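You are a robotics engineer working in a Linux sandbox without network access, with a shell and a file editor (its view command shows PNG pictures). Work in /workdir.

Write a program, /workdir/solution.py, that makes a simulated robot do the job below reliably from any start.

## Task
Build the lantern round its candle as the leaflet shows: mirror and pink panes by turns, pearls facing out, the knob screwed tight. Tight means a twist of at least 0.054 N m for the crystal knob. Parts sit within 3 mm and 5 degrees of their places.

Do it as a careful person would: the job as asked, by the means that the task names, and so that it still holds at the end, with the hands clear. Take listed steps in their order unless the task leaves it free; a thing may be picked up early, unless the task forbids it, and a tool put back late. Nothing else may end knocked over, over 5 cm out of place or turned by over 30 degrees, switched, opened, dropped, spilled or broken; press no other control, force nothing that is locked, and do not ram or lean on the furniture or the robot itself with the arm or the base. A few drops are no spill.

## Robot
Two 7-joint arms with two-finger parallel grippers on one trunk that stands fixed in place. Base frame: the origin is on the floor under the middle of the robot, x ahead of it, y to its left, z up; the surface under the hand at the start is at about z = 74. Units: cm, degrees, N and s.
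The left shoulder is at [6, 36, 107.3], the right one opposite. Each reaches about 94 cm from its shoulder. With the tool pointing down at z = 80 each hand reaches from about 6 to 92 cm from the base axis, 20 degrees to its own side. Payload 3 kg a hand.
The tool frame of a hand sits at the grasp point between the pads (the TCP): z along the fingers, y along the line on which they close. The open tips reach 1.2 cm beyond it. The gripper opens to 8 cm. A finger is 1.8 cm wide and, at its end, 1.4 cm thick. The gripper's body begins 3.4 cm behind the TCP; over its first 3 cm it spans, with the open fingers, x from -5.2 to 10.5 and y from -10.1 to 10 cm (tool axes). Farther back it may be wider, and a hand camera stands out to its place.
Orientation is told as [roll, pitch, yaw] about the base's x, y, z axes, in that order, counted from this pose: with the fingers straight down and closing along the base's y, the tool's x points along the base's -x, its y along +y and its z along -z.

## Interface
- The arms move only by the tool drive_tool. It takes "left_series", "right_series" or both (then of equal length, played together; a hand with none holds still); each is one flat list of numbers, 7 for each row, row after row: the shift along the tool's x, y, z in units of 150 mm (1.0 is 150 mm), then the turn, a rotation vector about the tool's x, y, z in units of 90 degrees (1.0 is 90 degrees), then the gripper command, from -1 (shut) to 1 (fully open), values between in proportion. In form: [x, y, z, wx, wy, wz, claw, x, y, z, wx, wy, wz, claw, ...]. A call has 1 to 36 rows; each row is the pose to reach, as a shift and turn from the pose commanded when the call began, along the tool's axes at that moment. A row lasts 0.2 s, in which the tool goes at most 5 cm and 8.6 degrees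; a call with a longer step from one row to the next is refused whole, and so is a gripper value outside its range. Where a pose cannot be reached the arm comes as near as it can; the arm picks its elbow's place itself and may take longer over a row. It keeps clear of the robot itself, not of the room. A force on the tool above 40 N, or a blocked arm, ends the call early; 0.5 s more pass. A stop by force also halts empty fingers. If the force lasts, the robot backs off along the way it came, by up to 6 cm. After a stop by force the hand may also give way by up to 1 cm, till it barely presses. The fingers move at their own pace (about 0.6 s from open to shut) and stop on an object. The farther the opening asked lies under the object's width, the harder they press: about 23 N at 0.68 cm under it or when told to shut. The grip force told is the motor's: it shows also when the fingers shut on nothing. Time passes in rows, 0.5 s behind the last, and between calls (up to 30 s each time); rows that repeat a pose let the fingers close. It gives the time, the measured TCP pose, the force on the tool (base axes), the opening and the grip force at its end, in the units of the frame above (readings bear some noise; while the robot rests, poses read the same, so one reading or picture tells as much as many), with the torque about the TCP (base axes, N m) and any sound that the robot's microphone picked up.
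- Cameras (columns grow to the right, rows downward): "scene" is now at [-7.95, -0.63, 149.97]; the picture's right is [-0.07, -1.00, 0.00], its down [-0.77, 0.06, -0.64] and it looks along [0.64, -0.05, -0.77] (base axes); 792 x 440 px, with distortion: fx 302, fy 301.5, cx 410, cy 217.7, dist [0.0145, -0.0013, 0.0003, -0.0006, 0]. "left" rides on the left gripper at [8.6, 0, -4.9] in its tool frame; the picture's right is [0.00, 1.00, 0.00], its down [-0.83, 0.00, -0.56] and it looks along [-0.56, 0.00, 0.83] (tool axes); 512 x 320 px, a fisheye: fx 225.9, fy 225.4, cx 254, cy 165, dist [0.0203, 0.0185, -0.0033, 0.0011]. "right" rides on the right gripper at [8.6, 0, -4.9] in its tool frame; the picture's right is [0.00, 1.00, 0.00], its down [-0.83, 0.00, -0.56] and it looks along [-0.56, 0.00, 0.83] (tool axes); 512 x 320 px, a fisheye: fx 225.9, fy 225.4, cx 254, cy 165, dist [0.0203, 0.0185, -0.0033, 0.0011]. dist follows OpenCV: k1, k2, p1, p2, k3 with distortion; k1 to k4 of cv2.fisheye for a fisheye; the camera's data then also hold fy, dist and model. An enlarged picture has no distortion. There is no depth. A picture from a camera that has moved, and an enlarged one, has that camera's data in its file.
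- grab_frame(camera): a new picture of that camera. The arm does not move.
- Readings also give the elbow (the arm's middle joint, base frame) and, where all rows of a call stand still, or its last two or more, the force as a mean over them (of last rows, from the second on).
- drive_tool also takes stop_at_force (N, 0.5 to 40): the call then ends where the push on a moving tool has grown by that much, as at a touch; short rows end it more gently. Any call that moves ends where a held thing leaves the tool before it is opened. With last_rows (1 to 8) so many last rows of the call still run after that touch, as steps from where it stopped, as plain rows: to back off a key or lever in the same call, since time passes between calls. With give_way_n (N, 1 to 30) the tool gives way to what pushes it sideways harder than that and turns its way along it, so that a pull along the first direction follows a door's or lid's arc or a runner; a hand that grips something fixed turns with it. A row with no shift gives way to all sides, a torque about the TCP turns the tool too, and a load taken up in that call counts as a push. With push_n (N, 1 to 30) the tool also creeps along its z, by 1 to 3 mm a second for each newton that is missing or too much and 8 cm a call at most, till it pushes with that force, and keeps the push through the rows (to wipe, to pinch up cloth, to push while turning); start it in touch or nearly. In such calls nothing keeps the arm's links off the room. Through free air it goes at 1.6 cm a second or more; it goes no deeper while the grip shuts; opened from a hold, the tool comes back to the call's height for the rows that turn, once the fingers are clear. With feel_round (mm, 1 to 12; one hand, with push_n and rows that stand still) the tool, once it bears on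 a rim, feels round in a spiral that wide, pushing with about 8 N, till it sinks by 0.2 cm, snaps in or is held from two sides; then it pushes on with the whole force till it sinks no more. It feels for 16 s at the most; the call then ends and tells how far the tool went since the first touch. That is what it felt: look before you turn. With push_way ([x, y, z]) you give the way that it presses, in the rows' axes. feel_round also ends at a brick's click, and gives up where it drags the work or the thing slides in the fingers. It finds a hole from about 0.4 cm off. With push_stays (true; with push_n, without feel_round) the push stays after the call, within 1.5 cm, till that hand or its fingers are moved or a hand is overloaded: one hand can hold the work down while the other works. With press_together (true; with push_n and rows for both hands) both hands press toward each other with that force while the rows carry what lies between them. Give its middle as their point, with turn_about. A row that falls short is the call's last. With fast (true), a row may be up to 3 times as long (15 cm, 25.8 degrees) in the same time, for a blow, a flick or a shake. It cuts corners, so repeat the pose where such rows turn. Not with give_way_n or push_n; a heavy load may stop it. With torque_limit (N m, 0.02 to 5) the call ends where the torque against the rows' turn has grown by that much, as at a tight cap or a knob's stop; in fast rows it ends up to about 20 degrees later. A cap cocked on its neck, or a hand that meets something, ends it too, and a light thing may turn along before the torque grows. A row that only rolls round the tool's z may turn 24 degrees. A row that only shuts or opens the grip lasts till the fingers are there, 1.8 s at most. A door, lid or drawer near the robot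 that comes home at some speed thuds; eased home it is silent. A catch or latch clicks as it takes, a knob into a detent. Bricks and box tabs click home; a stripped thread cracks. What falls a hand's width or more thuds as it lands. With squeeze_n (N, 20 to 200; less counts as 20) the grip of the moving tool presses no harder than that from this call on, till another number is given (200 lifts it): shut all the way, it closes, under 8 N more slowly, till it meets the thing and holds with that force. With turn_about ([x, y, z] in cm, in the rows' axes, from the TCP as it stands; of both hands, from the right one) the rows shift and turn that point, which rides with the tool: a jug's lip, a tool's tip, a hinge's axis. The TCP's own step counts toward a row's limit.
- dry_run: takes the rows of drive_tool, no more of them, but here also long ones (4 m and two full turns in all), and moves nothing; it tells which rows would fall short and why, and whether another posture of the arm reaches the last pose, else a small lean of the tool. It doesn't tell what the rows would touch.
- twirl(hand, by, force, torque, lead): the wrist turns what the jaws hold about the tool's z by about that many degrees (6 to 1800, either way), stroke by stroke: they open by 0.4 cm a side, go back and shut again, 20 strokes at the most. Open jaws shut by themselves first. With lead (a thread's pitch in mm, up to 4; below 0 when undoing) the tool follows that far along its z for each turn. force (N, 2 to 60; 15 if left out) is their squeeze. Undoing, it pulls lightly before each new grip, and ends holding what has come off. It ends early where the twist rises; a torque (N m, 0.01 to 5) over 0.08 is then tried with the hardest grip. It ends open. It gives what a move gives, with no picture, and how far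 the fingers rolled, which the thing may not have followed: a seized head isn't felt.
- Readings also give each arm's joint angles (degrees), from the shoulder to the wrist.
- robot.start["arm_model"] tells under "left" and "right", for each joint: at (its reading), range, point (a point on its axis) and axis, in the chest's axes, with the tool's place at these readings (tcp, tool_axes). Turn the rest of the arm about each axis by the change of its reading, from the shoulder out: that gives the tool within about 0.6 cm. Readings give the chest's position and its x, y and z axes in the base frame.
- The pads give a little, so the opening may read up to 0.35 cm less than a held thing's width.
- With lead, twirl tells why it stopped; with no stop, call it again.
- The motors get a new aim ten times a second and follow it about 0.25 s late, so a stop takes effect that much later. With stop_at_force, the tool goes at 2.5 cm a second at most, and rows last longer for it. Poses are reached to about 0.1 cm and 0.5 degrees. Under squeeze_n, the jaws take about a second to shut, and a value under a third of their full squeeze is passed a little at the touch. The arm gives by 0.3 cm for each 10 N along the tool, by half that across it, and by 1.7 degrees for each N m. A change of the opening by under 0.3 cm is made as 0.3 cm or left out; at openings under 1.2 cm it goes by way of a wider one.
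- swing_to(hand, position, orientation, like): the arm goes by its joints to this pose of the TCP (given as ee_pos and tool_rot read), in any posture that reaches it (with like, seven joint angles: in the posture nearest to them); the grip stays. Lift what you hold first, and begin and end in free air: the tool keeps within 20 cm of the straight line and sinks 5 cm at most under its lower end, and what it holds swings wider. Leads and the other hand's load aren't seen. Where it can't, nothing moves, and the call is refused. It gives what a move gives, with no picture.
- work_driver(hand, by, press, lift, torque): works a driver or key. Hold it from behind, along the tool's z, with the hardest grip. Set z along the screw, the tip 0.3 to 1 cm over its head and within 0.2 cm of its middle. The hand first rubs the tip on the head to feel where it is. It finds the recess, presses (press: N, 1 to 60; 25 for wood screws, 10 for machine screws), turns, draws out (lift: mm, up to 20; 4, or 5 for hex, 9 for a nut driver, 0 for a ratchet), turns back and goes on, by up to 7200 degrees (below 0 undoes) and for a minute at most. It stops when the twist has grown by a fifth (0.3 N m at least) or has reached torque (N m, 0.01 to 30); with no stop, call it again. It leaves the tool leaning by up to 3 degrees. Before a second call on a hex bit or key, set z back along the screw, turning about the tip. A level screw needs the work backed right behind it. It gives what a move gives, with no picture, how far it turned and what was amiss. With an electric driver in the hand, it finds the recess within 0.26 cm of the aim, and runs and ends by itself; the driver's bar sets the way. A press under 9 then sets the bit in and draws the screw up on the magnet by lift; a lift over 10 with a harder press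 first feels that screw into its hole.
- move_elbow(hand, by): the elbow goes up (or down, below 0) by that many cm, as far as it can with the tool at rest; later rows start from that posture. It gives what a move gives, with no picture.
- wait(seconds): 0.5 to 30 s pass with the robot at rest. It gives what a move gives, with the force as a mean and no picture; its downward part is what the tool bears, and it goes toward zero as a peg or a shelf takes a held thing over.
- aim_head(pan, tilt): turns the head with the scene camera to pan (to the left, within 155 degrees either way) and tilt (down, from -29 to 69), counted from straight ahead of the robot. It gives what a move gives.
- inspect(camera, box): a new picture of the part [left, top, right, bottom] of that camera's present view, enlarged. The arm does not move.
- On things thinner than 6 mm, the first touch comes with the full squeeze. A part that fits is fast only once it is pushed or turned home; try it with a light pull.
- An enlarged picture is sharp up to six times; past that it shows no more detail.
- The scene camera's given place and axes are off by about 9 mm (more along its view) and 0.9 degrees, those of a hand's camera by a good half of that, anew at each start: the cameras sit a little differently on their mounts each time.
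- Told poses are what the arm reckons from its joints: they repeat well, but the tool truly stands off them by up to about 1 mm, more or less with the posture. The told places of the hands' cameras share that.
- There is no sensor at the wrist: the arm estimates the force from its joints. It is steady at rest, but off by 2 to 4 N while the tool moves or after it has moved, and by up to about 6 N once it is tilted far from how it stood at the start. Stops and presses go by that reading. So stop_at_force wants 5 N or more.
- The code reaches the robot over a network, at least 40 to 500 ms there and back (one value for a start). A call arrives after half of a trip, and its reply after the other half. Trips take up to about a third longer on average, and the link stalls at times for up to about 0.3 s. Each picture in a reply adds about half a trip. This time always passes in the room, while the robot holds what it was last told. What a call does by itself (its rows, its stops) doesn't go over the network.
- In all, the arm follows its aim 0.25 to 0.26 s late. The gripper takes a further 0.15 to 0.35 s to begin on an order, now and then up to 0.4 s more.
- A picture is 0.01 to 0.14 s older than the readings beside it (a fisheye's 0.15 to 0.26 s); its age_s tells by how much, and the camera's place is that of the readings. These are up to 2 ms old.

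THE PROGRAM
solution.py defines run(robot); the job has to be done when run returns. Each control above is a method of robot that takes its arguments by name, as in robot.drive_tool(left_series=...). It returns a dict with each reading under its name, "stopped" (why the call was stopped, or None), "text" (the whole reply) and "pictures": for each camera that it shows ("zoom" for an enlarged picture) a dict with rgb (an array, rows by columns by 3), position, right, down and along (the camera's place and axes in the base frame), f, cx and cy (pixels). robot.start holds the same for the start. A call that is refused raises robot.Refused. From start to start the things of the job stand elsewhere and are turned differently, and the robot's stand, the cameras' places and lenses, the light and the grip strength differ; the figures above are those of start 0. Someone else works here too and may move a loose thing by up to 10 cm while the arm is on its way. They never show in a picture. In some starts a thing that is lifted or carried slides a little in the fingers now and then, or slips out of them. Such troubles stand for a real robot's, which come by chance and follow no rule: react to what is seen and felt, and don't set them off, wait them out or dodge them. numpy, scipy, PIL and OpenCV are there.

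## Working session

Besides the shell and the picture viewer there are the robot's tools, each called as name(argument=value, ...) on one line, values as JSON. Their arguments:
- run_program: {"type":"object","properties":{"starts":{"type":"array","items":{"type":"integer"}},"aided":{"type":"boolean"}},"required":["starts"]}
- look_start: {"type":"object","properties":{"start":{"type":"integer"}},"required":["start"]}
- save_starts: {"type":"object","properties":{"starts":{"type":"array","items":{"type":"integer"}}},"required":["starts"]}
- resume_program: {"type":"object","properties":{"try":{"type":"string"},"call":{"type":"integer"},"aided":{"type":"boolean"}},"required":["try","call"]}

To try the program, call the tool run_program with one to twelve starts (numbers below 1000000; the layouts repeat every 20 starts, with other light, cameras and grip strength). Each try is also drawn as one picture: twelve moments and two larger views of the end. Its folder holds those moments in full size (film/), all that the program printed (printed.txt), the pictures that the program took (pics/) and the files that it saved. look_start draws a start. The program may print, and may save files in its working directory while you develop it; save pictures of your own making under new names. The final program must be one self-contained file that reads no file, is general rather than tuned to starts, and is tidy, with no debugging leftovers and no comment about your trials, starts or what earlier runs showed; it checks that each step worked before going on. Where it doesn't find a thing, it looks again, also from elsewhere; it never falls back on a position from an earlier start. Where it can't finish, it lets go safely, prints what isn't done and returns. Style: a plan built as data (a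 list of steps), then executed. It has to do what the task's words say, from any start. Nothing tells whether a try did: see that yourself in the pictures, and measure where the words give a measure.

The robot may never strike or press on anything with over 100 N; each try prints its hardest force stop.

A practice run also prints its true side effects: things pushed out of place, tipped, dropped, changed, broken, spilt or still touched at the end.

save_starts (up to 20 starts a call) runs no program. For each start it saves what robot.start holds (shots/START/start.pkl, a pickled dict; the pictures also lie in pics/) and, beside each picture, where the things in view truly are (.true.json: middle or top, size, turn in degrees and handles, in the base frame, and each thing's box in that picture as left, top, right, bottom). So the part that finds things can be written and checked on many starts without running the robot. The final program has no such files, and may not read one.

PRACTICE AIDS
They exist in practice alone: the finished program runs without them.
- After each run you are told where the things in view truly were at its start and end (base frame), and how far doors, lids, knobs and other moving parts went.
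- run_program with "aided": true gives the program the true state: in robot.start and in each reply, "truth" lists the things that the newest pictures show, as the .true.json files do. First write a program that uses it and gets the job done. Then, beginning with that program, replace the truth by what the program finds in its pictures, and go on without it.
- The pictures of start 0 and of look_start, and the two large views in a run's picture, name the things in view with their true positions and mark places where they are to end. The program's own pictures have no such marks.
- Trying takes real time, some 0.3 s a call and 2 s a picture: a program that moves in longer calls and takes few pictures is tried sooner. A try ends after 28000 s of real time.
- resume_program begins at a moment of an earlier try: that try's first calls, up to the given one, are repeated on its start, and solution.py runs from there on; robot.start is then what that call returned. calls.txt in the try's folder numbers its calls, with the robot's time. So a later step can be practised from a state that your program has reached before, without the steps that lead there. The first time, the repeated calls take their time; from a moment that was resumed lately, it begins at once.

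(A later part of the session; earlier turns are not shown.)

```bash
cd /workdir && cat src/1_geometry.py src/2_shapes.py
```

```text
"""Build the mirror lantern: candle, three mirror panes, three pink panes, roof, knob.

Parts are found by fitting edge models to enlarged pictures. One hand carries a part while the
other hand's camera checks how it hangs in the fingers and where it has to go.
Units: cm, degrees, N. Poses are 4 x 4 matrices in the base frame.
"""
from copy import copy
from dataclasses import dataclass, replace
from itertools import product

import cv2
import numpy as np
from scipy.optimize import least_squares
from scipy.spatial.transform import Rotation

# ------------------------------------------------------------------ geometry

X, Y, Z = np.eye(3)
TAN30 = np.tan(np.pi / 6)
STAR = np.array([way / np.linalg.norm(way) for way in product((-1, 0, 1), repeat=3) if any(way)])


def shift(x=0.0, y=0.0, z=0.0):
    matrix = np.eye(4)
    matrix[:3, 3] = x, y, z
    return matrix


def turn(x=0.0, y=0.0, z=0.0):
    """The turn by a rotation vector in degrees."""
    matrix = np.eye(4)
    matrix[:3, :3] = Rotation.from_rotvec([x, y, z], degrees=True).as_matrix()
    return matrix


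def nudge(six):
    return shift(*six[:3]) @ turn(*six[3:])


def six_of(pose):
    return np.r_[pose[:3, 3], Rotation.from_matrix(pose[:3, :3]).as_rotvec(degrees=True)]


def between(first, second):
    """The second pose as seen from the first."""
    return np.linalg.solve(first, second)


def carry(pose, points):
    return np.asarray(points, float) @ pose[:3, :3].T + pose[:3, 3]


def place_of(pose):
    return pose[:3, 3].copy()


def placed(pose, place):
    moved = pose.copy()
    moved[:3, 3] = place
    return moved


def heading(vector):
    return np.degrees(np.arctan2(vector[1], vector[0]))


def toward(angle):
    return turn(z=angle)[:3, 0]


def tilt_of(pose):
    return np.degrees(np.arccos(np.clip(pose[2, 2], -1, 1)))


def wrap(angle, period=360.0):
    return (angle + period / 2) % period - period / 2


def unit(vector):
    return vector / (np.linalg.norm(vector, axis=-1, keepdims=True) + 1e-12)


def grid(reach, cell):
    """Offsets out to a reach along x, y and z, one to a cell."""
    steps = [np.arange(-round(side / cell), round(side / cell) + 1) * cell for side in reach]
    return np.stack(np.meshgrid(*steps), -1).reshape(-1, 3)


def apart(first, second):
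    """The distance between two poses and the angle between their z axes."""
    return np.linalg.norm(place_of(first) - place_of(second)), tilt_of(between(first, second))


def span(first, second):
    """The distance between two places as seen from above."""
    return np.linalg.norm((np.asarray(first) - second)[..., :2], axis=-1)


def prism(outline, low, high):
    """A convex upright solid as rows of outward planes (normal, offset)."""
    outline = np.array(outline, float)[:, :2]
    sides = np.roll(outline, -1, 0) - outline
    normals = unit(np.c_[sides[:, 1], -sides[:, 0]])
    normals *= np.sign(((outline - outline.mean(0)) * normals).sum(1))[:, None]
    walls = np.c_[normals, np.zeros(len(outline)), (normals * outline).sum(1)]
    return np.r_[walls, [[0, 0, 1, high], [0, 0, -1, -low]]]


def block(x0, x1, y0, y1, z0, z1):
    return prism([(x0, y0), (x1, y0), (x1, y1), (x0, y1)], z0, z1)


def carry_solids(pose, solids):
    turned = [planes[:, :3] @ pose[:3, :3].T for planes in solids]
    return [np.c_[normals, planes[:, 3] + normals @ pose[:3, 3]] for normals, planes in zip(turned, solids)]


def hidden(points, eye, solids):
    """Which points have a solid between themselves and the eye."""
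    found = np.zeros(len(points), bool)
    for planes in solids:
        room = planes[:, 3] - 0.03 - points @ planes[:, :3].T
        rate = (eye - points) @ planes[:, :3].T
        cut = room / np.where(np.abs(rate) < 1e-9, 1e-9, rate)
        found |= np.where(rate < 0, cut, 0).max(1) < np.where(rate >= 0, cut, 1).min(1)
    return found


# ------------------------------------------------------------------ the parts

TABLE = 74.0            # about; the hand cameras measure it
MAT = 1.0               # thickness of the mat under candle, roof and knob
PLATE, FLOOR = 1.0, 1.2     # rim of the frame's base plate, and the level that candle and panes stand on
POST_TOP = 10.0
GROOVE = 4.8            # from the frame's axis to the middle of a pane
CANDLE_RADIUS, CANDLE_HEIGHT, FLAME_TOP = 2.25, 7.15, 8.7
PANE_WIDTH, PANE_HEIGHT, PANE_THICKNESS = 4.6, 10.6, 0.32
STAND_TOP, STAND_FLOOR = 2.6, 0.6
STAND_SLOTS = [(x, y) for y in (-6, 0, 6) for x in (-4, 4)]
EAVE = 2.8              # the roof's frame lies at its eaves, this far over its foot
ROOF_LEVEL = 12.0       # of the eaves, on the lantern
BOSS_WIDTH, BOSS_FOOT, BOSS_TOP, STUD_TOP = 2.8, 2.2, 4.0, 4.9
BALL_RADIUS, COLLAR_RADIUS, KNOB_FOOT = 1.37, 0.88, 2.35    # the knob's frame lies in its ball
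KNOB_LEAN = 80.0        # of a knob that lies on its side


def circle(radius, z, count):
    angles = np.linspace(0, 2 * np.pi, count, endpoint=False)
    points = np.c_[radius * np.cos(angles), radius * np.sin(angles), np.full(count, float(z))]
    return points, np.c_[-np.sin(angles), np.cos(angles), np.zeros(count)]


def drum(radius, *heights):
    return np.vstack([circle(radius, z, 8)[0] for z in heights])


def hexagon(apothem, z):
    return circle(apothem / np.cos(np.pi / 6), z, 6)[0]


def rectangle(x, y, width, depth, z):
    return np.array([(x + a * width / 2, y + b * depth / 2, z) for a, b in ((-1, -1), (1, -1), (1, 1), (-1, 1))])


class Shape:
    """A part's edges in its own frame, and the convex solids that hide some of them.

    An edge sample is a row of point, direction and contrast. Contrast is 1 where the picture
    gets brighter across the edge, -1 where it gets darker and 0 where that is not known.
    """

    def __init__(self, radius, low, high, rests=(), slack=(0, 0, 0), blur=0.035):
        self.radius, self.low, self.high = radius, low, high
        self.rests = rests          # the ways in which it may stand or lie on the table
        self.slack = slack          # how far its height, tilt and yaw may be from the nearest of those
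        self.blur = blur            # how far its true edges may be from the samples
        self.samples = np.zeros((0, 7))
        self.solids, self.cylinders, self.balls = [], [], []

    @staticmethod
    def rows(points, directions, contrast=0):
        return np.c_[points, np.broadcast_to(directions, points.shape), np.full(len(points), contrast)]

    def line(self, start, end, count, contrast=0):
        start, end = np.array(start, float), np.array(end, float)
        points = start + (0.05 + 0.9 * (np.arange(count)[:, None] + 0.5) / count) * (end - start)
        self.samples = np.r_[self.samples, self.rows(points, unit(end - start), contrast)]

    def loop(self, corners, spacing):
        for start, end in zip(corners, np.roll(corners, -1, 0)):
            self.line(start, end, max(1, round(np.linalg.norm(end - start) / spacing)))

    def ring(self, radius, z, count, pose=np.eye(4)):
        points, directions = circle(radius, z, count)
        self.samples = np.r_[self.samples, self.rows(carry(pose, points), directions @ pose[:3, :3].T)]

    def edges(self, eye):
        """The samples that an eye at this place sees, the outlines of round forms included."""
        rows = [self.samples]
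        for radius, low, high, count in self.cylinders:
            spread = np.degrees(np.arccos(min(1, radius / (np.hypot(*eye[:2]) + 1e-9))))
            for side in (spread, -spread):
                foot = radius * toward(heading(eye) + side)
                rows.append(self.rows(foot + np.linspace(low, high, count)[:, None] * Z, Z))
        for centre, radius, count, cut in self.balls:
            sight = unit(eye - centre)
            across = unit(np.cross(sight, X if abs(sight[0]) < 0.9 else Y))
            axes = np.array([across, np.cross(sight, across), sight])
            ahead = radius ** 2 / np.linalg.norm(eye - centre)
            points, directions = circle(np.sqrt(radius ** 2 - ahead ** 2), ahead, count)
            outline = self.rows(centre + points @ axes, directions @ axes)
            rows.append(outline[outline[:, :3] @ cut[:3] < cut[3]])
        rows = np.vstack(rows)
        return rows[~hidden(rows[:, :3], eye, self.solids)]


def frame_shape():
    """Six posts on a plate; each post is an inner and an outer lip with a groove between."""
    shape = Shape(6.9, 0, POST_TOP, [turn(z=yaw) for yaw in range(0, 60, 6)], (0.1, 0, 5))
    inner, outer, gap = 4.3, 5.305, 1.9
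    for side in range(6):
        def at(out, along, z, side=side):
            return carry(turn(z=30 + 60 * side), (out, along, z))
        for way in (1, -1):
            for out, count, contrast in ((inner, 3, 1), (4.43, 3, -1), (5.17, 5, 1), (outer, 5, -1)):
                shape.line(at(out, way * gap, POST_TOP), at(out, way * out * TAN30, POST_TOP), count, contrast * way)
            for out, top, count in ((inner, 9.8, 8), (outer, 9.8, 8), (4.615, 9.1, 4), (4.99, 9.1, 4)):
                shape.line(at(out, way * gap, PLATE + 0.3), at(out, way * gap, top), count)
            shape.line(at(outer, way * gap, PLATE), at(outer, way * outer * TAN30, PLATE), 2)
            corners = ((inner, gap), (outer, gap), (outer, outer * TAN30), (inner, inner * TAN30))
            shape.solids.append(prism([at(out, way * along, 0) for out, along in corners], PLATE, POST_TOP))
        shape.line(at(outer, outer * TAN30, PLATE + 0.3), at(outer, outer * TAN30, 9.8), 8)
    shape.loop(hexagon(6.0, PLATE), 0.6)
    shape.ring(2.64, 1.55, 24)
    return shape


def stand_shape():
    shape = Shape(12.0, 0, STAND_TOP, [turn(z=yaw) for yaw in range(0, 180, 4)], (0.1, 0, 4))
    shape.loop(rectangle(0, 0, 16, 18, STAND_TOP), 0.5)
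    for x, y in STAND_SLOTS:
        shape.loop(rectangle(x, y, 4.72, 0.4, STAND_TOP), 0.8)
    shape.solids.append(block(-8, 8, -9, 9, 0, STAND_TOP))
    return shape


def candle_shape():
    shape = Shape(CANDLE_RADIUS, 0, FLAME_TOP, [shift(z=MAT), shift()], (0.3, 0, 0))
    shape.ring(CANDLE_RADIUS, CANDLE_HEIGHT - 0.03, 48)
    shape.ring(CANDLE_RADIUS - 0.01, 0, 48)
    shape.cylinders.append((CANDLE_RADIUS + 0.01, 0.3, CANDLE_HEIGHT - 0.3, 20))
    shape.solids.append(prism(circle(CANDLE_RADIUS, 0, 16)[0], 0, CANDLE_HEIGHT))
    return shape


def pane_shape(outline=False, border=False, pearls=False, opaque=False):
    """The pane's frame lies in its middle, x along its width; the pearls are on its -y face."""
    half_x, half_y, half_z = PANE_WIDTH / 2, PANE_THICKNESS / 2, PANE_HEIGHT / 2
    shape, upright = Shape(half_x, -half_z, half_z), turn(x=90)
    for y in (-half_y, half_y):
        if outline:
            shape.loop(carry(upright, rectangle(0, 0, PANE_WIDTH, PANE_HEIGHT, -y)), 0.4)
        if border:
            shape.loop(carry(upright, rectangle(0, 0, PANE_WIDTH - 1.2, PANE_HEIGHT - 1.2, -y)), 0.8)
    for z in (-1.8, 0, 1.8) if pearls else ():
        shape.ring(0.49, half_y, 16, shift(z=z) @ upright)
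        shape.balls.append((np.array([0, -0.06, z]), 0.5, 28, np.array([0, 1, 0, -half_y - 0.03])))
        shape.solids.append(np.r_[np.c_[STAR, 0.43 + STAR @ (0, -0.06, z)], [[0, 1, 0, -half_y + 0.03]]])
    if opaque:
        shape.solids.append(block(-half_x, half_x, -half_y, half_y, -half_z, half_z))
    return shape


def roof_shape():
    rests = [shift(z=EAVE + 0.6 * MAT) @ turn(z=yaw) for yaw in range(0, 60, 6)]
    shape = Shape(6.9, -EAVE, STUD_TOP, rests, (0.8, 11, 5))
    eaves, foot, top = hexagon(5.91, 0), hexagon(BOSS_WIDTH / 2, BOSS_FOOT), hexagon(BOSS_WIDTH / 2, BOSS_TOP)
    shape.loop(eaves, 0.45)
    shape.loop(foot, 0.45)
    shape.loop(top, 0.25)
    for eave, low, high in zip(eaves, foot, top):
        shape.line(eave, low, 8)
        shape.line(low, high, 4)
        shape.line(eave, eave - 2.0 * Z, 4)
    shape.cylinders.append((0.295, BOSS_TOP + 0.1, STUD_TOP - 0.3, 4))
    slopes = unit(np.cross(np.roll(eaves, -1, 0) - eaves, foot - eaves))
    body = np.r_[prism(eaves, -2.2, BOSS_FOOT), np.c_[slopes, (slopes * eaves).sum(1)]]
    shape.solids += [body, prism(top, BOSS_FOOT, BOSS_TOP)]
    return shape


def knob_shape():
    upright = [shift(z=KNOB_FOOT)]
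    lying = [shift(z=1.3) @ turn(z=yaw) @ turn(y=KNOB_LEAN) for yaw in range(0, 360, 15)]
    rests = [shift(z=height) @ rest for height in (MAT, 0) for rest in upright + lying]
    shape = Shape(1.6, -KNOB_FOOT, BALL_RADIUS, rests, (0.25, 0, 12), blur=0.07)
    shape.balls.append((np.zeros(3), BALL_RADIUS, 48, np.array([0, 0, -1, 1.05])))
    shape.cylinders.append((COLLAR_RADIUS, 0.1 - KNOB_FOOT, -1.3, 10))
    shape.ring(COLLAR_RADIUS - 0.01, -KNOB_FOOT, 36)
    shape.solids += [prism(circle(COLLAR_RADIUS, 0, 16)[0], -KNOB_FOOT, -1.0),
                     np.c_[STAR, np.full(len(STAR), 0.88 * BALL_RADIUS)]]
    return shape


def gripper_solids(opening):
    """Palm, pads and fingers in the tool frame, a little larger than they are."""
    half = opening / 2
    solids = [block(-5.3, 3.0, -10.2, 10.2, -12, -3.3)]
    for way in (1, -1):
        solids.append(block(-1, 1, way * (half - 0.05), way * (half + 1.55), -0.8, 1.3))
        solids.append(block(-1.1, 1.1, way * (half + 0.8), way * (half + 2.3), -2.0, -0.5))
        solids.append(block(-1.2, 1.2, way * (half + 1.3), way * (half + 2.9), -3.4, -1.5))
    return solids


SHAPES = {
    "frame": frame_shape(), "stand": stand_shape(), "candle": candle_shape(), "roof": roof_shape(),
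    "knob": knob_shape(),
    "mirror pane": pane_shape(outline=True, border=True, pearls=True, opaque=True),
    "pink pane": pane_shape(outline=True, pearls=True),
    "border": pane_shape(border=True, opaque=True),
    "pearls": pane_shape(pearls=True),
}


@dataclass(eq=False)
class Part:
    """A part, its pose and how well the pictures bear that pose out."""
    kind: str
    pose: np.ndarray
    doubt: tuple = (0,) * 6     # of the pose, along and about the part's own axes
    riders: tuple = ()          # the parts that sit in or on it, with poses in its own frame
    share: float = 0.0          # of its visible edge samples, those that lie on an edge in the pictures
    count: int = 0              # visible edge samples

    @property
    def shape(self):
        return SHAPES[self.kind]

    @property
    def place(self):
        return place_of(self.pose)

    def carried(self, pose):
        return replace(self, pose=pose @ self.pose)

    def cargo(self):
        return [rider.carried(self.pose) for rider in self.riders]

    def solids(self):
        return carry_solids(self.pose, self.shape.solids) + solids_of(self.cargo())

    def hull(self, margin=0.0):
        """Points on a drum round the part."""
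        shape = self.shape
        return carry(self.pose, drum(shape.radius + margin, shape.low - margin, shape.high + margin))

    def room(self, points):
        """How near the nearest of some points comes to the part or to its riders."""
        gaps = np.maximum(span(points, self.place) - self.shape.radius, points[:, 2] - self.hull()[:, 2].max())
        return min([gaps.min(), *(rider.room(points) for rider in self.cargo())])

    def loosened(self, aside, slack=None):
        """The part with the doubt of one that may have slid so far over the table."""
        up, tilt, yaw = self.shape.slack if slack is None else slack
        doubt = np.array([(aside, aside, up), (tilt, tilt, yaw)]) ** 2 @ self.pose[:3, :3] ** 2
        return replace(self, doubt=np.sqrt(doubt).ravel().round(3))


def solids_of(parts):
    return [solid for part in parts for solid in part.solids()]
```

```bash
cd /workdir && cat src/3_vision.py
```

```text
# ------------------------------------------------------------------ vision

BINS = 12               # edge directions that the search tells apart
BORDER_SCORE, PEARL_SCORE = 0.15, 0.08      # what a mirror's dark border and a pane's pearls reach at least
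WORK_X, WORK_Y = (22, 88), (-62, 56)        # the part of the table that the hands can work on


def camera_pose(picture):
    axes = np.array([picture["right"], picture["down"], picture["along"]]).T
    pose = shift(*picture["position"])
    pose[:3, :3] = Rotation.from_matrix(axes).as_matrix()
    return pose


class Camera:
    """A camera's lens, and how it truly sits compared with what is told."""

    def __init__(self, name, picture):
        self.name, self.lens, self.error = name, picture, np.eye(4)
        self.doubt = 1.5        # of the places that it sees, till its error has been measured

    def box(self, told, points):
        """The part of the plain picture that shows these points."""
        lens, k = self.lens, self.lens["dist"]
        x, y, z = carry(np.linalg.inv(told @ self.error), points).T
        off = np.hypot(x, y) + 1e-9
        if lens["model"] == "fisheye":
            angle = np.arctan2(off, z)
            scale = angle * np.polyval([k[3], k[2], k[1], k[0], 1], angle ** 2) / off
        else:
            scale = np.polyval([k[1], k[0], 1], (off / z) ** 2) / z
        pixels = np.c_[lens["cx"] + lens["f"] * x * scale, lens["cy"] + lens["fy"] * y * scale]
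        size = np.array(lens["rgb"].shape[1::-1])
        low = np.clip(pixels.min(0), 0, size - 24)
        return [int(edge) for edge in (*low, *np.clip(pixels.max(0), low + 24, size))]


class View:
    """An enlarged picture, with the solids that stood in the way when it was taken."""

    def __init__(self, picture, camera, screens=()):
        self.camera, self.told, self.screens = camera, camera_pose(picture), list(screens)
        self.focal, self.centre = picture["f"], np.array([picture["cx"], picture["cy"]])
        self.rgb = picture["rgb"]
        self.size = np.array(self.rgb.shape[1::-1])
        self.image = cv2.GaussianBlur(16 * np.sqrt(self.rgb.astype(np.float32) + 8), (0, 0), 0.8)
        self.maps = {}

    @property
    def pose(self):
        return self.told @ self.camera.error

    def pixels(self, points):
        """Where points given in the camera's own frame show."""
        return self.centre + self.focal * points[..., :2] / np.maximum(points[..., 2:], 0.1)

    def scale(self, place):
        """Pixels to a centimetre at a place."""
        return self.focal / np.linalg.norm(place - place_of(self.pose))

    def outline(self, shape, pose, screens=()):
        """A part's visible samples, their places in the camera's frame and their picture normals."""
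        eye, seen = place_of(self.pose), between(self.pose, pose)
        rows = shape.edges(carry(np.linalg.inv(pose), eye))
        rows = rows[~hidden(carry(pose, rows[:, :3]), eye, [*self.screens, *screens])]
        points = carry(seen, rows[:, :3])
        along = unit(self.pixels(carry(seen, rows[:, :3] + 0.01 * rows[:, 3:6])) - self.pixels(points))
        return rows, points, np.c_[-along[:, 1], along[:, 0]]

    def edge_maps(self, spread):
        """For each direction, the evidence of an edge within so many pixels, less the clutter there."""
        if not self.maps:
            dx, dy = (cv2.Sobel(self.image, cv2.CV_32F, *order) / 8 for order in ((1, 0), (0, 1)))
            best = (dx * dx + dy * dy).argmax(2)[..., None]
            dx, dy = (np.take_along_axis(slope, best, 2)[..., 0] for slope in (dx, dy))
            size, angle = np.hypot(dx, dy), np.arctan2(dy, dx)
            grain = 2.5 * np.median(size) + 0.3
            strength = np.clip((size - grain) / (size + 2 * grain), 0, 1)
            self.maps[0] = [strength * np.cos(angle - b * np.pi / BINS) ** 16 for b in range(BINS)]
        if spread not in self.maps:
            disc = cv2.getStructuringElement(cv2.MORPH_ELLIPSE, (2 * spread + 1,) * 2)
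            maps = np.array([cv2.dilate(layer, disc) for layer in self.maps[0]])
            maps[:, [0, -1]] = maps[:, :, [0, -1]] = 0
            self.maps[spread] = maps - 0.6 * maps.mean(0)
        return self.maps[spread]

    def nearest_edges(self, pixels, normals, contrast, reach):
        """How far along its normal each sample finds an edge, and that edge's strength."""
        steps = np.arange(-reach - 1, reach + 1.01, 0.5)
        profile = 0
        for aside in (-1.5, 0, 1.5):
            start = pixels + aside * np.c_[-normals[:, 1], normals[:, 0]]
            at = (start[:, None] + steps[:, None] * normals[:, None]).astype(np.float32)
            profile += cv2.remap(self.image, at[..., 0], at[..., 1], cv2.INTER_LINEAR,
                                 borderMode=cv2.BORDER_REPLICATE) / 3
        slope, steps = profile[:, 2:] - profile[:, :-2], steps[2:-2]
        size = np.sqrt((slope ** 2).mean(2)) * (contrast[:, None] * slope.mean(2) >= 0)
        before, here, after = size[:, :-2], size[:, 1:-1], size[:, 2:]
        merit = (here >= before) * (here > after) * np.sqrt(here) * np.exp(-(steps / reach) ** 2)
        pick = np.arange(len(pixels)), merit.argmax(1)
        fine = 0.25 * (before - after)[pick] / np.minimum((before - 2 * here + after)[pick], -1e-6)
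        return steps[pick[1]] + fine, here[pick] * (merit[pick] > 0)


def search(views, shape, poses, offsets, cell, screens=(), samples=160):
    """Try each pose moved by each offset; returns (score, pose) of each pose's best offset, best first."""
    found = []
    for pose in poses:
        scores = np.zeros(len(offsets))
        for view in views:
            _, points, normals = view.outline(shape, pose, screens)
            if len(points) < 12:
                continue
            some = np.unique(np.linspace(0, len(points) - 1, samples).astype(int))
            maps = view.edge_maps(max(1, round(0.6 * cell * view.scale(place_of(pose)))))
            bins = np.round(np.arctan2(*normals[some].T[::-1]) / np.pi * BINS).astype(np.int32) % BINS
            moves = (offsets @ view.pose[:3, :3]).astype(np.float32)
            x, y, z = (moves[:, None, k] + points[some, k].astype(np.float32) for k in range(3))
            zoom = np.float32(view.focal) / np.maximum(z, 0.1)
            column, row = (np.clip(side * zoom + np.float32(middle + 0.5), 0, size - 1).astype(np.int32)
                           for side, middle, size in zip((x, y), view.centre, view.size))
            scores += maps.take((bins * view.size[1] + row) * view.size[0] + column).mean(1) / len(views)
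        found.append((scores.max(), shift(*offsets[scores.argmax()]) @ pose))
    return sorted(found, key=lambda item: -item[0])


def edge_terms(view, part, screens, reach):
    """Rows of miss, weight, tolerance and hit limit (pixels), then slopes by the part's and the camera's pose."""
    rows, points, normals = view.outline(part.shape, part.pose, screens)
    pixels = view.pixels(points)
    inside = ((pixels > 4) & (pixels < view.size - 5)).all(1)
    rows, points, normals, pixels = rows[inside], points[inside], normals[inside], pixels[inside]
    if not len(rows):
        return np.zeros((0, 16))
    scale = view.scale(part.place)
    reach = max(2, round(max(reach, 1.5 * part.shape.blur) * scale))
    offset, strength = view.nearest_edges(pixels, normals, rows[:, 6], reach)
    pull = np.c_[normals, -(normals * points[:, :2]).sum(1) / points[:, 2]] * view.focal / points[:, 2:]
    push = pull @ between(view.pose, part.pose)[:3, :3]
    limits = np.tile([reach / 4, max(1.0, part.shape.blur * scale)], (len(rows), 1))
    return np.c_[-offset, np.minimum(strength / 6, 1) * (strength > 1.2), limits,
                 push, np.radians(np.cross(rows[:, :3], push)), -pull, np.radians(np.cross(pull, points))]


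def fit(views, parts, screens=(), reach=0.2, camera=None, camera_doubt=(0,) * 6):
    """Pull the parts' poses (and one camera's error) onto the pictures' edges, each within its doubt."""
    parts = [replace(part) for part in parts]
    doubt = np.concatenate([*(part.doubt for part in parts), camera_doubt]).astype(float)
    free, total = doubt > 0, np.zeros(len(doubt))
    stiffness = (3 / doubt[free]) ** 2
    for width in np.r_[np.geomspace(reach, 0.06, 5), 0.05, 0.05] if free.any() else [0.06]:
        others = [part.cargo() + parts[:index] + parts[index + 1:] for index, part in enumerate(parts)]
        blocks = []
        for (index, part), view in product(enumerate(parts), views):
            terms = edge_terms(view, part, [*screens, *solids_of(others[index])], width)
            slopes = np.zeros((len(terms), len(doubt)))
            slopes[:, 6 * index:6 * index + 6] = terms[:, 4:10]
            slopes[:, -6:] = terms[:, 10:] * (view.camera is camera)
            blocks.append(np.c_[np.full(len(terms), index), terms[:, :4], slopes[:, free]])
        rows = np.vstack(blocks)
        (owner, misses, weights, tolerance, limit), slopes = rows[:, :5].T, rows[:, 5:]
        step = np.zeros(len(doubt))
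        for _ in range(6):
            left = misses + slopes @ step[free]
            trust = weights / (tolerance ** 2 + left ** 2)
            step[free] = -np.linalg.solve(slopes.T @ (slopes * trust[:, None]) + np.diag(stiffness),
                                          slopes.T @ (trust * misses) + stiffness * total[free])
        total += step
        for index, part in enumerate(parts):
            part.pose = part.pose @ nudge(step[6 * index:6 * index + 6])
            hits = ((np.abs(left) < limit) & (weights > 0))[owner == index]
            part.share, part.count = hits.sum() / max(12, len(hits)), len(hits)
        if camera:
            camera.error = camera.error @ nudge(step[-6:])
    return parts


def borne_out(view, part, screens=()):
    """The share of a part's edges that one picture shows at its pose."""
    return fit([view], [replace(part, doubt=(0,) * 6)], screens)[0].share


def home_in(views, part, screens=()):
    """Search the part's doubt from coarse to fine, then fit it."""
    shape, doubt = part.shape, np.array(part.doubt, float)
    doubt[:3] += max(view.camera.doubt for view in views)
    size = max(shape.radius, shape.high, -shape.low)
    cell = max(0.1, doubt[:3].max() / 8, np.radians(doubt[3:].max()) * size / 4)
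    offsets, turned = np.zeros(3), np.zeros(3)
    reach, covers = doubt[:3], [*screens, *solids_of(part.cargo())]
    while True:
        for _ in range(2):
            steps = np.degrees(cell / size) * np.vstack([np.zeros(3), *(k * np.eye(3) for k in (1, -1, 2, -2))])
            turns = [step for step in turned + steps if (np.abs(step) <= doubt[3:] + 1e-6).all()]
            tried = offsets + grid(reach, cell)
            tried = tried[(np.abs(tried) <= doubt[:3] + cell / 2).all(1)]
            poses = [part.pose @ turn(*step) for step in turns]
            best = search(views, shape, poses, tried @ part.pose[:3, :3].T, cell, covers)[0][1]
            offsets, turned = np.split(six_of(between(part.pose, best)), 2)
            reach = np.full(3, 3 * cell)
        if cell <= 0.1:
            return fit(views, [replace(part, pose=best, doubt=doubt)], screens, 0.15)[0]
        cell = max(0.1, cell / 2)
        reach = np.full(3, 4 * cell)


def fit_pair(views, base, part):
    """Fit two parts to two pictures; the second picture's camera may stand a little off its told place."""
    base = home_in(views, base, part.solids())
    part = home_in(views, part, base.solids())
    views[1].camera = copy(views[1].camera)
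    return fit(views, [base, part], reach=0.12, camera=views[1].camera, camera_doubt=np.repeat((0.1, 0.2), 3))


def identify(views, kind, place, screens=()):
    """The pose of a part that rests near a place on the table, in whichever way fits the pictures best."""
    shape = SHAPES[kind]
    poses = [shift(*place) @ rest for rest in shape.rests]
    found = search(views, shape, poses, grid((2, 2, 0), 0.25), 0.25, screens)
    parts = [home_in(views, Part(kind, pose).loosened(0.6), screens) for _, pose in found[:3]]
    return max(parts, key=lambda part: part.share)


def read_slot(views, stand, slot):
    """The pane in a slot of the stand, with its pose in the stand's frame; None if the slot is empty."""
    poses = [shift(*slot, STAND_FLOOR + PANE_HEIGHT / 2) @ turn(z=yaw) for yaw in (0, 180)]
    offsets = grid((0.1, 0.1, 0), 0.1) @ stand.pose[:3, :3].T

    def score(kind, pose):
        return search(views, SHAPES[kind], [stand.pose @ pose], offsets, 0.1)[0][0]

    pose = max(poses, key=lambda pose: score("pearls", pose))
    if score("border", pose) > BORDER_SCORE:
        return Part("mirror pane", pose)
    return Part("pink pane", pose) if score("pearls", pose) > PEARL_SCORE else None


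def measure_camera(camera, views, frames, level, level_doubt):
    """Find the camera's error from the poses at which several of its pictures show the frame."""
    seen = [between(view.pose, frame.pose) for view, frame in zip(views, frames)]
    start = shift(*frames[0].place[:2], level) @ turn(z=heading(frames[0].pose[:, 0]))

    def standing(guess):
        return start @ shift(*guess[6:9]) @ turn(z=guess[9])

    def misses(guess):
        poses = [view.told @ nudge(guess[:6]) @ pose for view, pose in zip(views, seen)]
        offsets = [six_of(between(standing(guess), pose)) / np.repeat((0.05, 0.3), 3) for pose in poses]
        return np.r_[np.ravel(offsets), guess[:6], guess[8] / level_doubt]

    guess = least_squares(misses, np.zeros(10), loss="soft_l1").x
    camera.error = nudge(guess[:6])
    frame = replace(frames[0], pose=standing(guess)).loosened(1, (level_doubt / 5, 0, 2))
    return fit(views, [frame], reach=0.15, camera=camera, camera_doubt=(1,) * 6)[0]


def scan(view, kind, level, screens=(), count=3):
    """The likeliest poses of a part that rests somewhere on the table in a picture, at distinct places."""
    shape, eye = SHAPES[kind], place_of(view.pose)
    tile = (eye[2] - level) / 4
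    cell = np.clip(shape.radius / 6, 0.25, 0.5)
    found = []
    for x, y in product(np.arange(*WORK_X, tile) + tile / 2, np.arange(*WORK_Y, tile) + tile / 2):
        seen = carry(np.linalg.inv(view.pose), (x, y, level))
        margin = tile / 2 * view.scale((x, y, level))
        if seen[2] > 0 and (np.abs(view.pixels(seen) - view.size / 2) < view.size / 2 + margin).all():
            poses = [shift(x, y, level) @ rest for rest in shape.rests]
            found += search([view], shape, poses, grid((tile / 2, tile / 2, 0), cell), cell, screens, 120)[:2]
    return distinct(found, count)


def distinct(found, count):
    """The best of some (score, pose) pairs that lie well apart."""
    kept = []
    for score, pose in sorted(found, key=lambda item: -item[0]):
        if all(apart(pose, other)[0] > 3 for _, other in kept):
            kept.append((score, pose))
    return kept[:count]
```

```bash
cd /workdir && cat src/4_robot.py
```

```text
# ------------------------------------------------------------------ the robot

FINGERS_DOWN = np.diag([-1.0, 1.0, -1.0, 1.0])
WRIST_MIDDLE, WRIST_RANGE = -45.0, 164.0        # of the last joint
FULL_OPENING = 8.0
TOUCH = 7.0             # the force at which a feeling move stops
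HAND_HULL = np.vstack([[(x, y, z) for x in (-5.2, 3) for y in range(-10, 11, 5) for z in (-3.4, -10)],
                       [(10.5, y, z) for y in (-3, 3) for z in (-3.4, -8)], drum(8, -16, -23, -30)])


class Trouble(Exception):
    """A step did not work; the text tells what is amiss."""


def tool_at(place, yaw, pitch=0.0):
    """Fingers down; with a pitch above 0 they lean toward the hand's camera."""
    return shift(*place) @ turn(z=yaw) @ turn(y=pitch) @ FINGERS_DOWN


def yaw_and_lean(tool):
    """A tool's turn as a yaw, followed by a lean about a level axis."""
    rotation = tool @ FINGERS_DOWN
    yaw = np.degrees(np.arctan2(rotation[1, 0] - rotation[0, 1], rotation[0, 0] + rotation[1, 1]))
    return yaw, six_of(turn(z=-yaw) @ rotation)[3:]


class Link:
    """The robot with its newest readings."""

    def __init__(self, robot):
        self.robot, self.readings = robot, robot.start

    def call(self, name, **arguments):
        try:
            reply = getattr(self.robot, name)(**arguments)
        except self.robot.Refused as refusal:
            raise Trouble(f"{name} was refused: {refusal}") from refusal
        if "left_ee_pos" in reply:
            self.readings = reply
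        return reply


class Hand:
    def __init__(self, link, side):
        self.link, self.side = link, side
        self.sign = 1 if side == "left" else -1
        self.camera = Camera(side, link.readings["pictures"][side])
        self.mount = between(self.tool, camera_pose(self.camera.lens))
        self.shoulder = np.array(link.readings["arm_model"][side]["point"][0])
        self.aim, self.gap = self.tool, FULL_OPENING
        self.load = None            # the part in the fingers, with its pose in the tool frame
        self.source = None          # the tool's pose when it took that part

    def reading(self, name):
        return self.link.readings[f"{self.side}_{name}"]

    @property
    def tool(self):
        pose = shift(*self.reading("ee_pos"))
        pose[:3, :3] = Rotation.from_euler("xyz", self.reading("tool_rot"), degrees=True).as_matrix()
        return pose @ FINGERS_DOWN

    @property
    def opening(self):
        return self.reading("opening")

    def solids(self):
        return carry_solids(self.tool, gripper_solids(self.opening))

    def easy_yaw(self, place):
        """The yaw at which the wrist stands in the middle of its range."""
        return heading(np.asarray(place) - self.shoulder) + self.sign * WRIST_MIDDLE

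    def strain(self, tool):
        """How far a pose turns the wrist from the middle of its range."""
        return abs(wrap(yaw_and_lean(tool)[0] - self.easy_yaw(place_of(tool))))

    def path(self, goal, pace):
        """Poses from the present aim to a goal, the wrist turning the way that its range allows."""
        (yaw0, lean0), (yaw1, lean1) = yaw_and_lean(self.aim), yaw_and_lean(goal)
        start, end = place_of(self.aim), place_of(goal)
        easy = self.easy_yaw(start)
        now = easy + self.sign * (self.reading("joint angles")[6] - WRIST_MIDDLE)
        yaw0 = now + wrap(yaw0 - now)
        if abs(wrap(yaw1 - yaw0)) < 10 and np.linalg.norm((end - start)[:2]) < 5:
            yaw1 = yaw0 + wrap(yaw1 - yaw0)
        else:
            yaw1 = self.easy_yaw(end) + wrap(yaw1 - self.easy_yaw(end))
        angle = abs(yaw1 - yaw0) + np.linalg.norm(lean1 - lean0)
        count = int(np.ceil(max(np.linalg.norm(end - start) / pace, angle / min(8, 4 * pace), 1)))
        return [shift(*start + share * (end - start)) @ turn(z=yaw0 + share * (yaw1 - yaw0))
                @ turn(*lean0 + share * (lean1 - lean0)) @ FINGERS_DOWN
                for share in np.arange(1, count + 1) / count]

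    def series(self, poses):
        claw = 2 * self.gap / FULL_OPENING - 1
        rows = [(*six_of(between(self.aim, pose)) / (15, 15, 15, 90, 90, 90), claw) for pose in poses]
        return {f"{self.side}_series": [float(number) for row in rows for number in row]}

    def drive(self, poses, **options):
        """Play poses as rows; returns the reply of the last call made."""
        while poses:
            count = next((k for k, pose in enumerate(poses)
                          if k == 36 or np.linalg.norm(six_of(between(self.aim, pose))[3:]) > 165), len(poses))
            reply = self.link.call("drive_tool", **self.series(poses[:count]), **options)
            self.aim, poses = poses[count - 1], poses[count:]
            miss = six_of(between(self.aim, self.tool))
            if reply["stopped"] or np.linalg.norm(miss[:3]) > 0.5 or np.linalg.norm(miss[3:]) > 1.5:
                self.aim = self.tool
            if reply["stopped"]:
                break
        return reply

    def move(self, goal, pace=4.0, rest=0, leeway=1.0):
        """Go straight to a goal through free air."""
        poses = self.path(goal, pace)
        reply = self.drive(poses + poses[-1:] * rest)
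        self.aim = self.aim @ nudge(0.3 * six_of(between(self.aim, self.tool)))
        miss = six_of(between(goal, self.tool))
        if reply["stopped"] or np.linalg.norm(miss[:3]) > leeway or np.linalg.norm(miss[3:]) > 3 * leeway:
            why = reply["stopped"] or "it is out of reach"
            raise Trouble(f"the {self.side} hand did not get to {place_of(goal).round()}: {why}")

    def feel(self, goal, enough, pace=0.5):
        """Go toward a goal till the tool is near enough or bears on something; returns how far short it is."""
        short = np.inf
        for _ in range(5):
            self.drive(self.path(goal, pace), stop_at_force=TOUCH)
            before, short = short, np.linalg.norm(place_of(goal) - place_of(self.tool))
            if short < enough or before - short < 0.1:
                break
        return short

    def travel(self, goal, height, rest=0, leeway=1.0):
        """Rise to a safe height, cross over there and come down on the goal."""
        here, there = place_of(self.aim), place_of(goal)
        if here[2] < height - 0.5:
            self.move(placed(self.aim, [*here[:2], height]), leeway=5)
        if there[2] < height - 0.5:
            self.move(placed(goal, [*there[:2], height]), leeway=leeway)
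        self.move(goal, rest=rest, leeway=leeway)

    def fingers(self, gap):
        """Set the opening; 0 grips as hard as the hand can."""
        self.gap = min(gap, FULL_OPENING)
        self.drive([self.aim] * 3)

    def viewpoint(self, target, distance, yaw, pitch=0.0, angle=26.0):
        """The tool pose whose camera sees a target at an angle from the fingers' direction."""
        sight = np.array([-np.sin(np.radians(angle)), 0, np.cos(np.radians(angle))])
        return tool_at(target, yaw, pitch) @ shift(*-place_of(self.mount) - distance * sight)

    def look(self, points, screens):
        """An enlarged picture of some points, taken once the arm has come to rest."""
        for _ in range(5):
            before = self.tool
            self.link.call("wait", seconds=0.5)
            if np.abs(six_of(between(before, self.tool)) / np.repeat((0.025, 0.15), 3)).max() < 1:
                break
        box = self.camera.box(self.tool @ self.mount, points)
        picture = self.link.call("inspect", camera=self.side, box=box)["pictures"]["zoom"]
        return View(picture, self.camera, screens)
```

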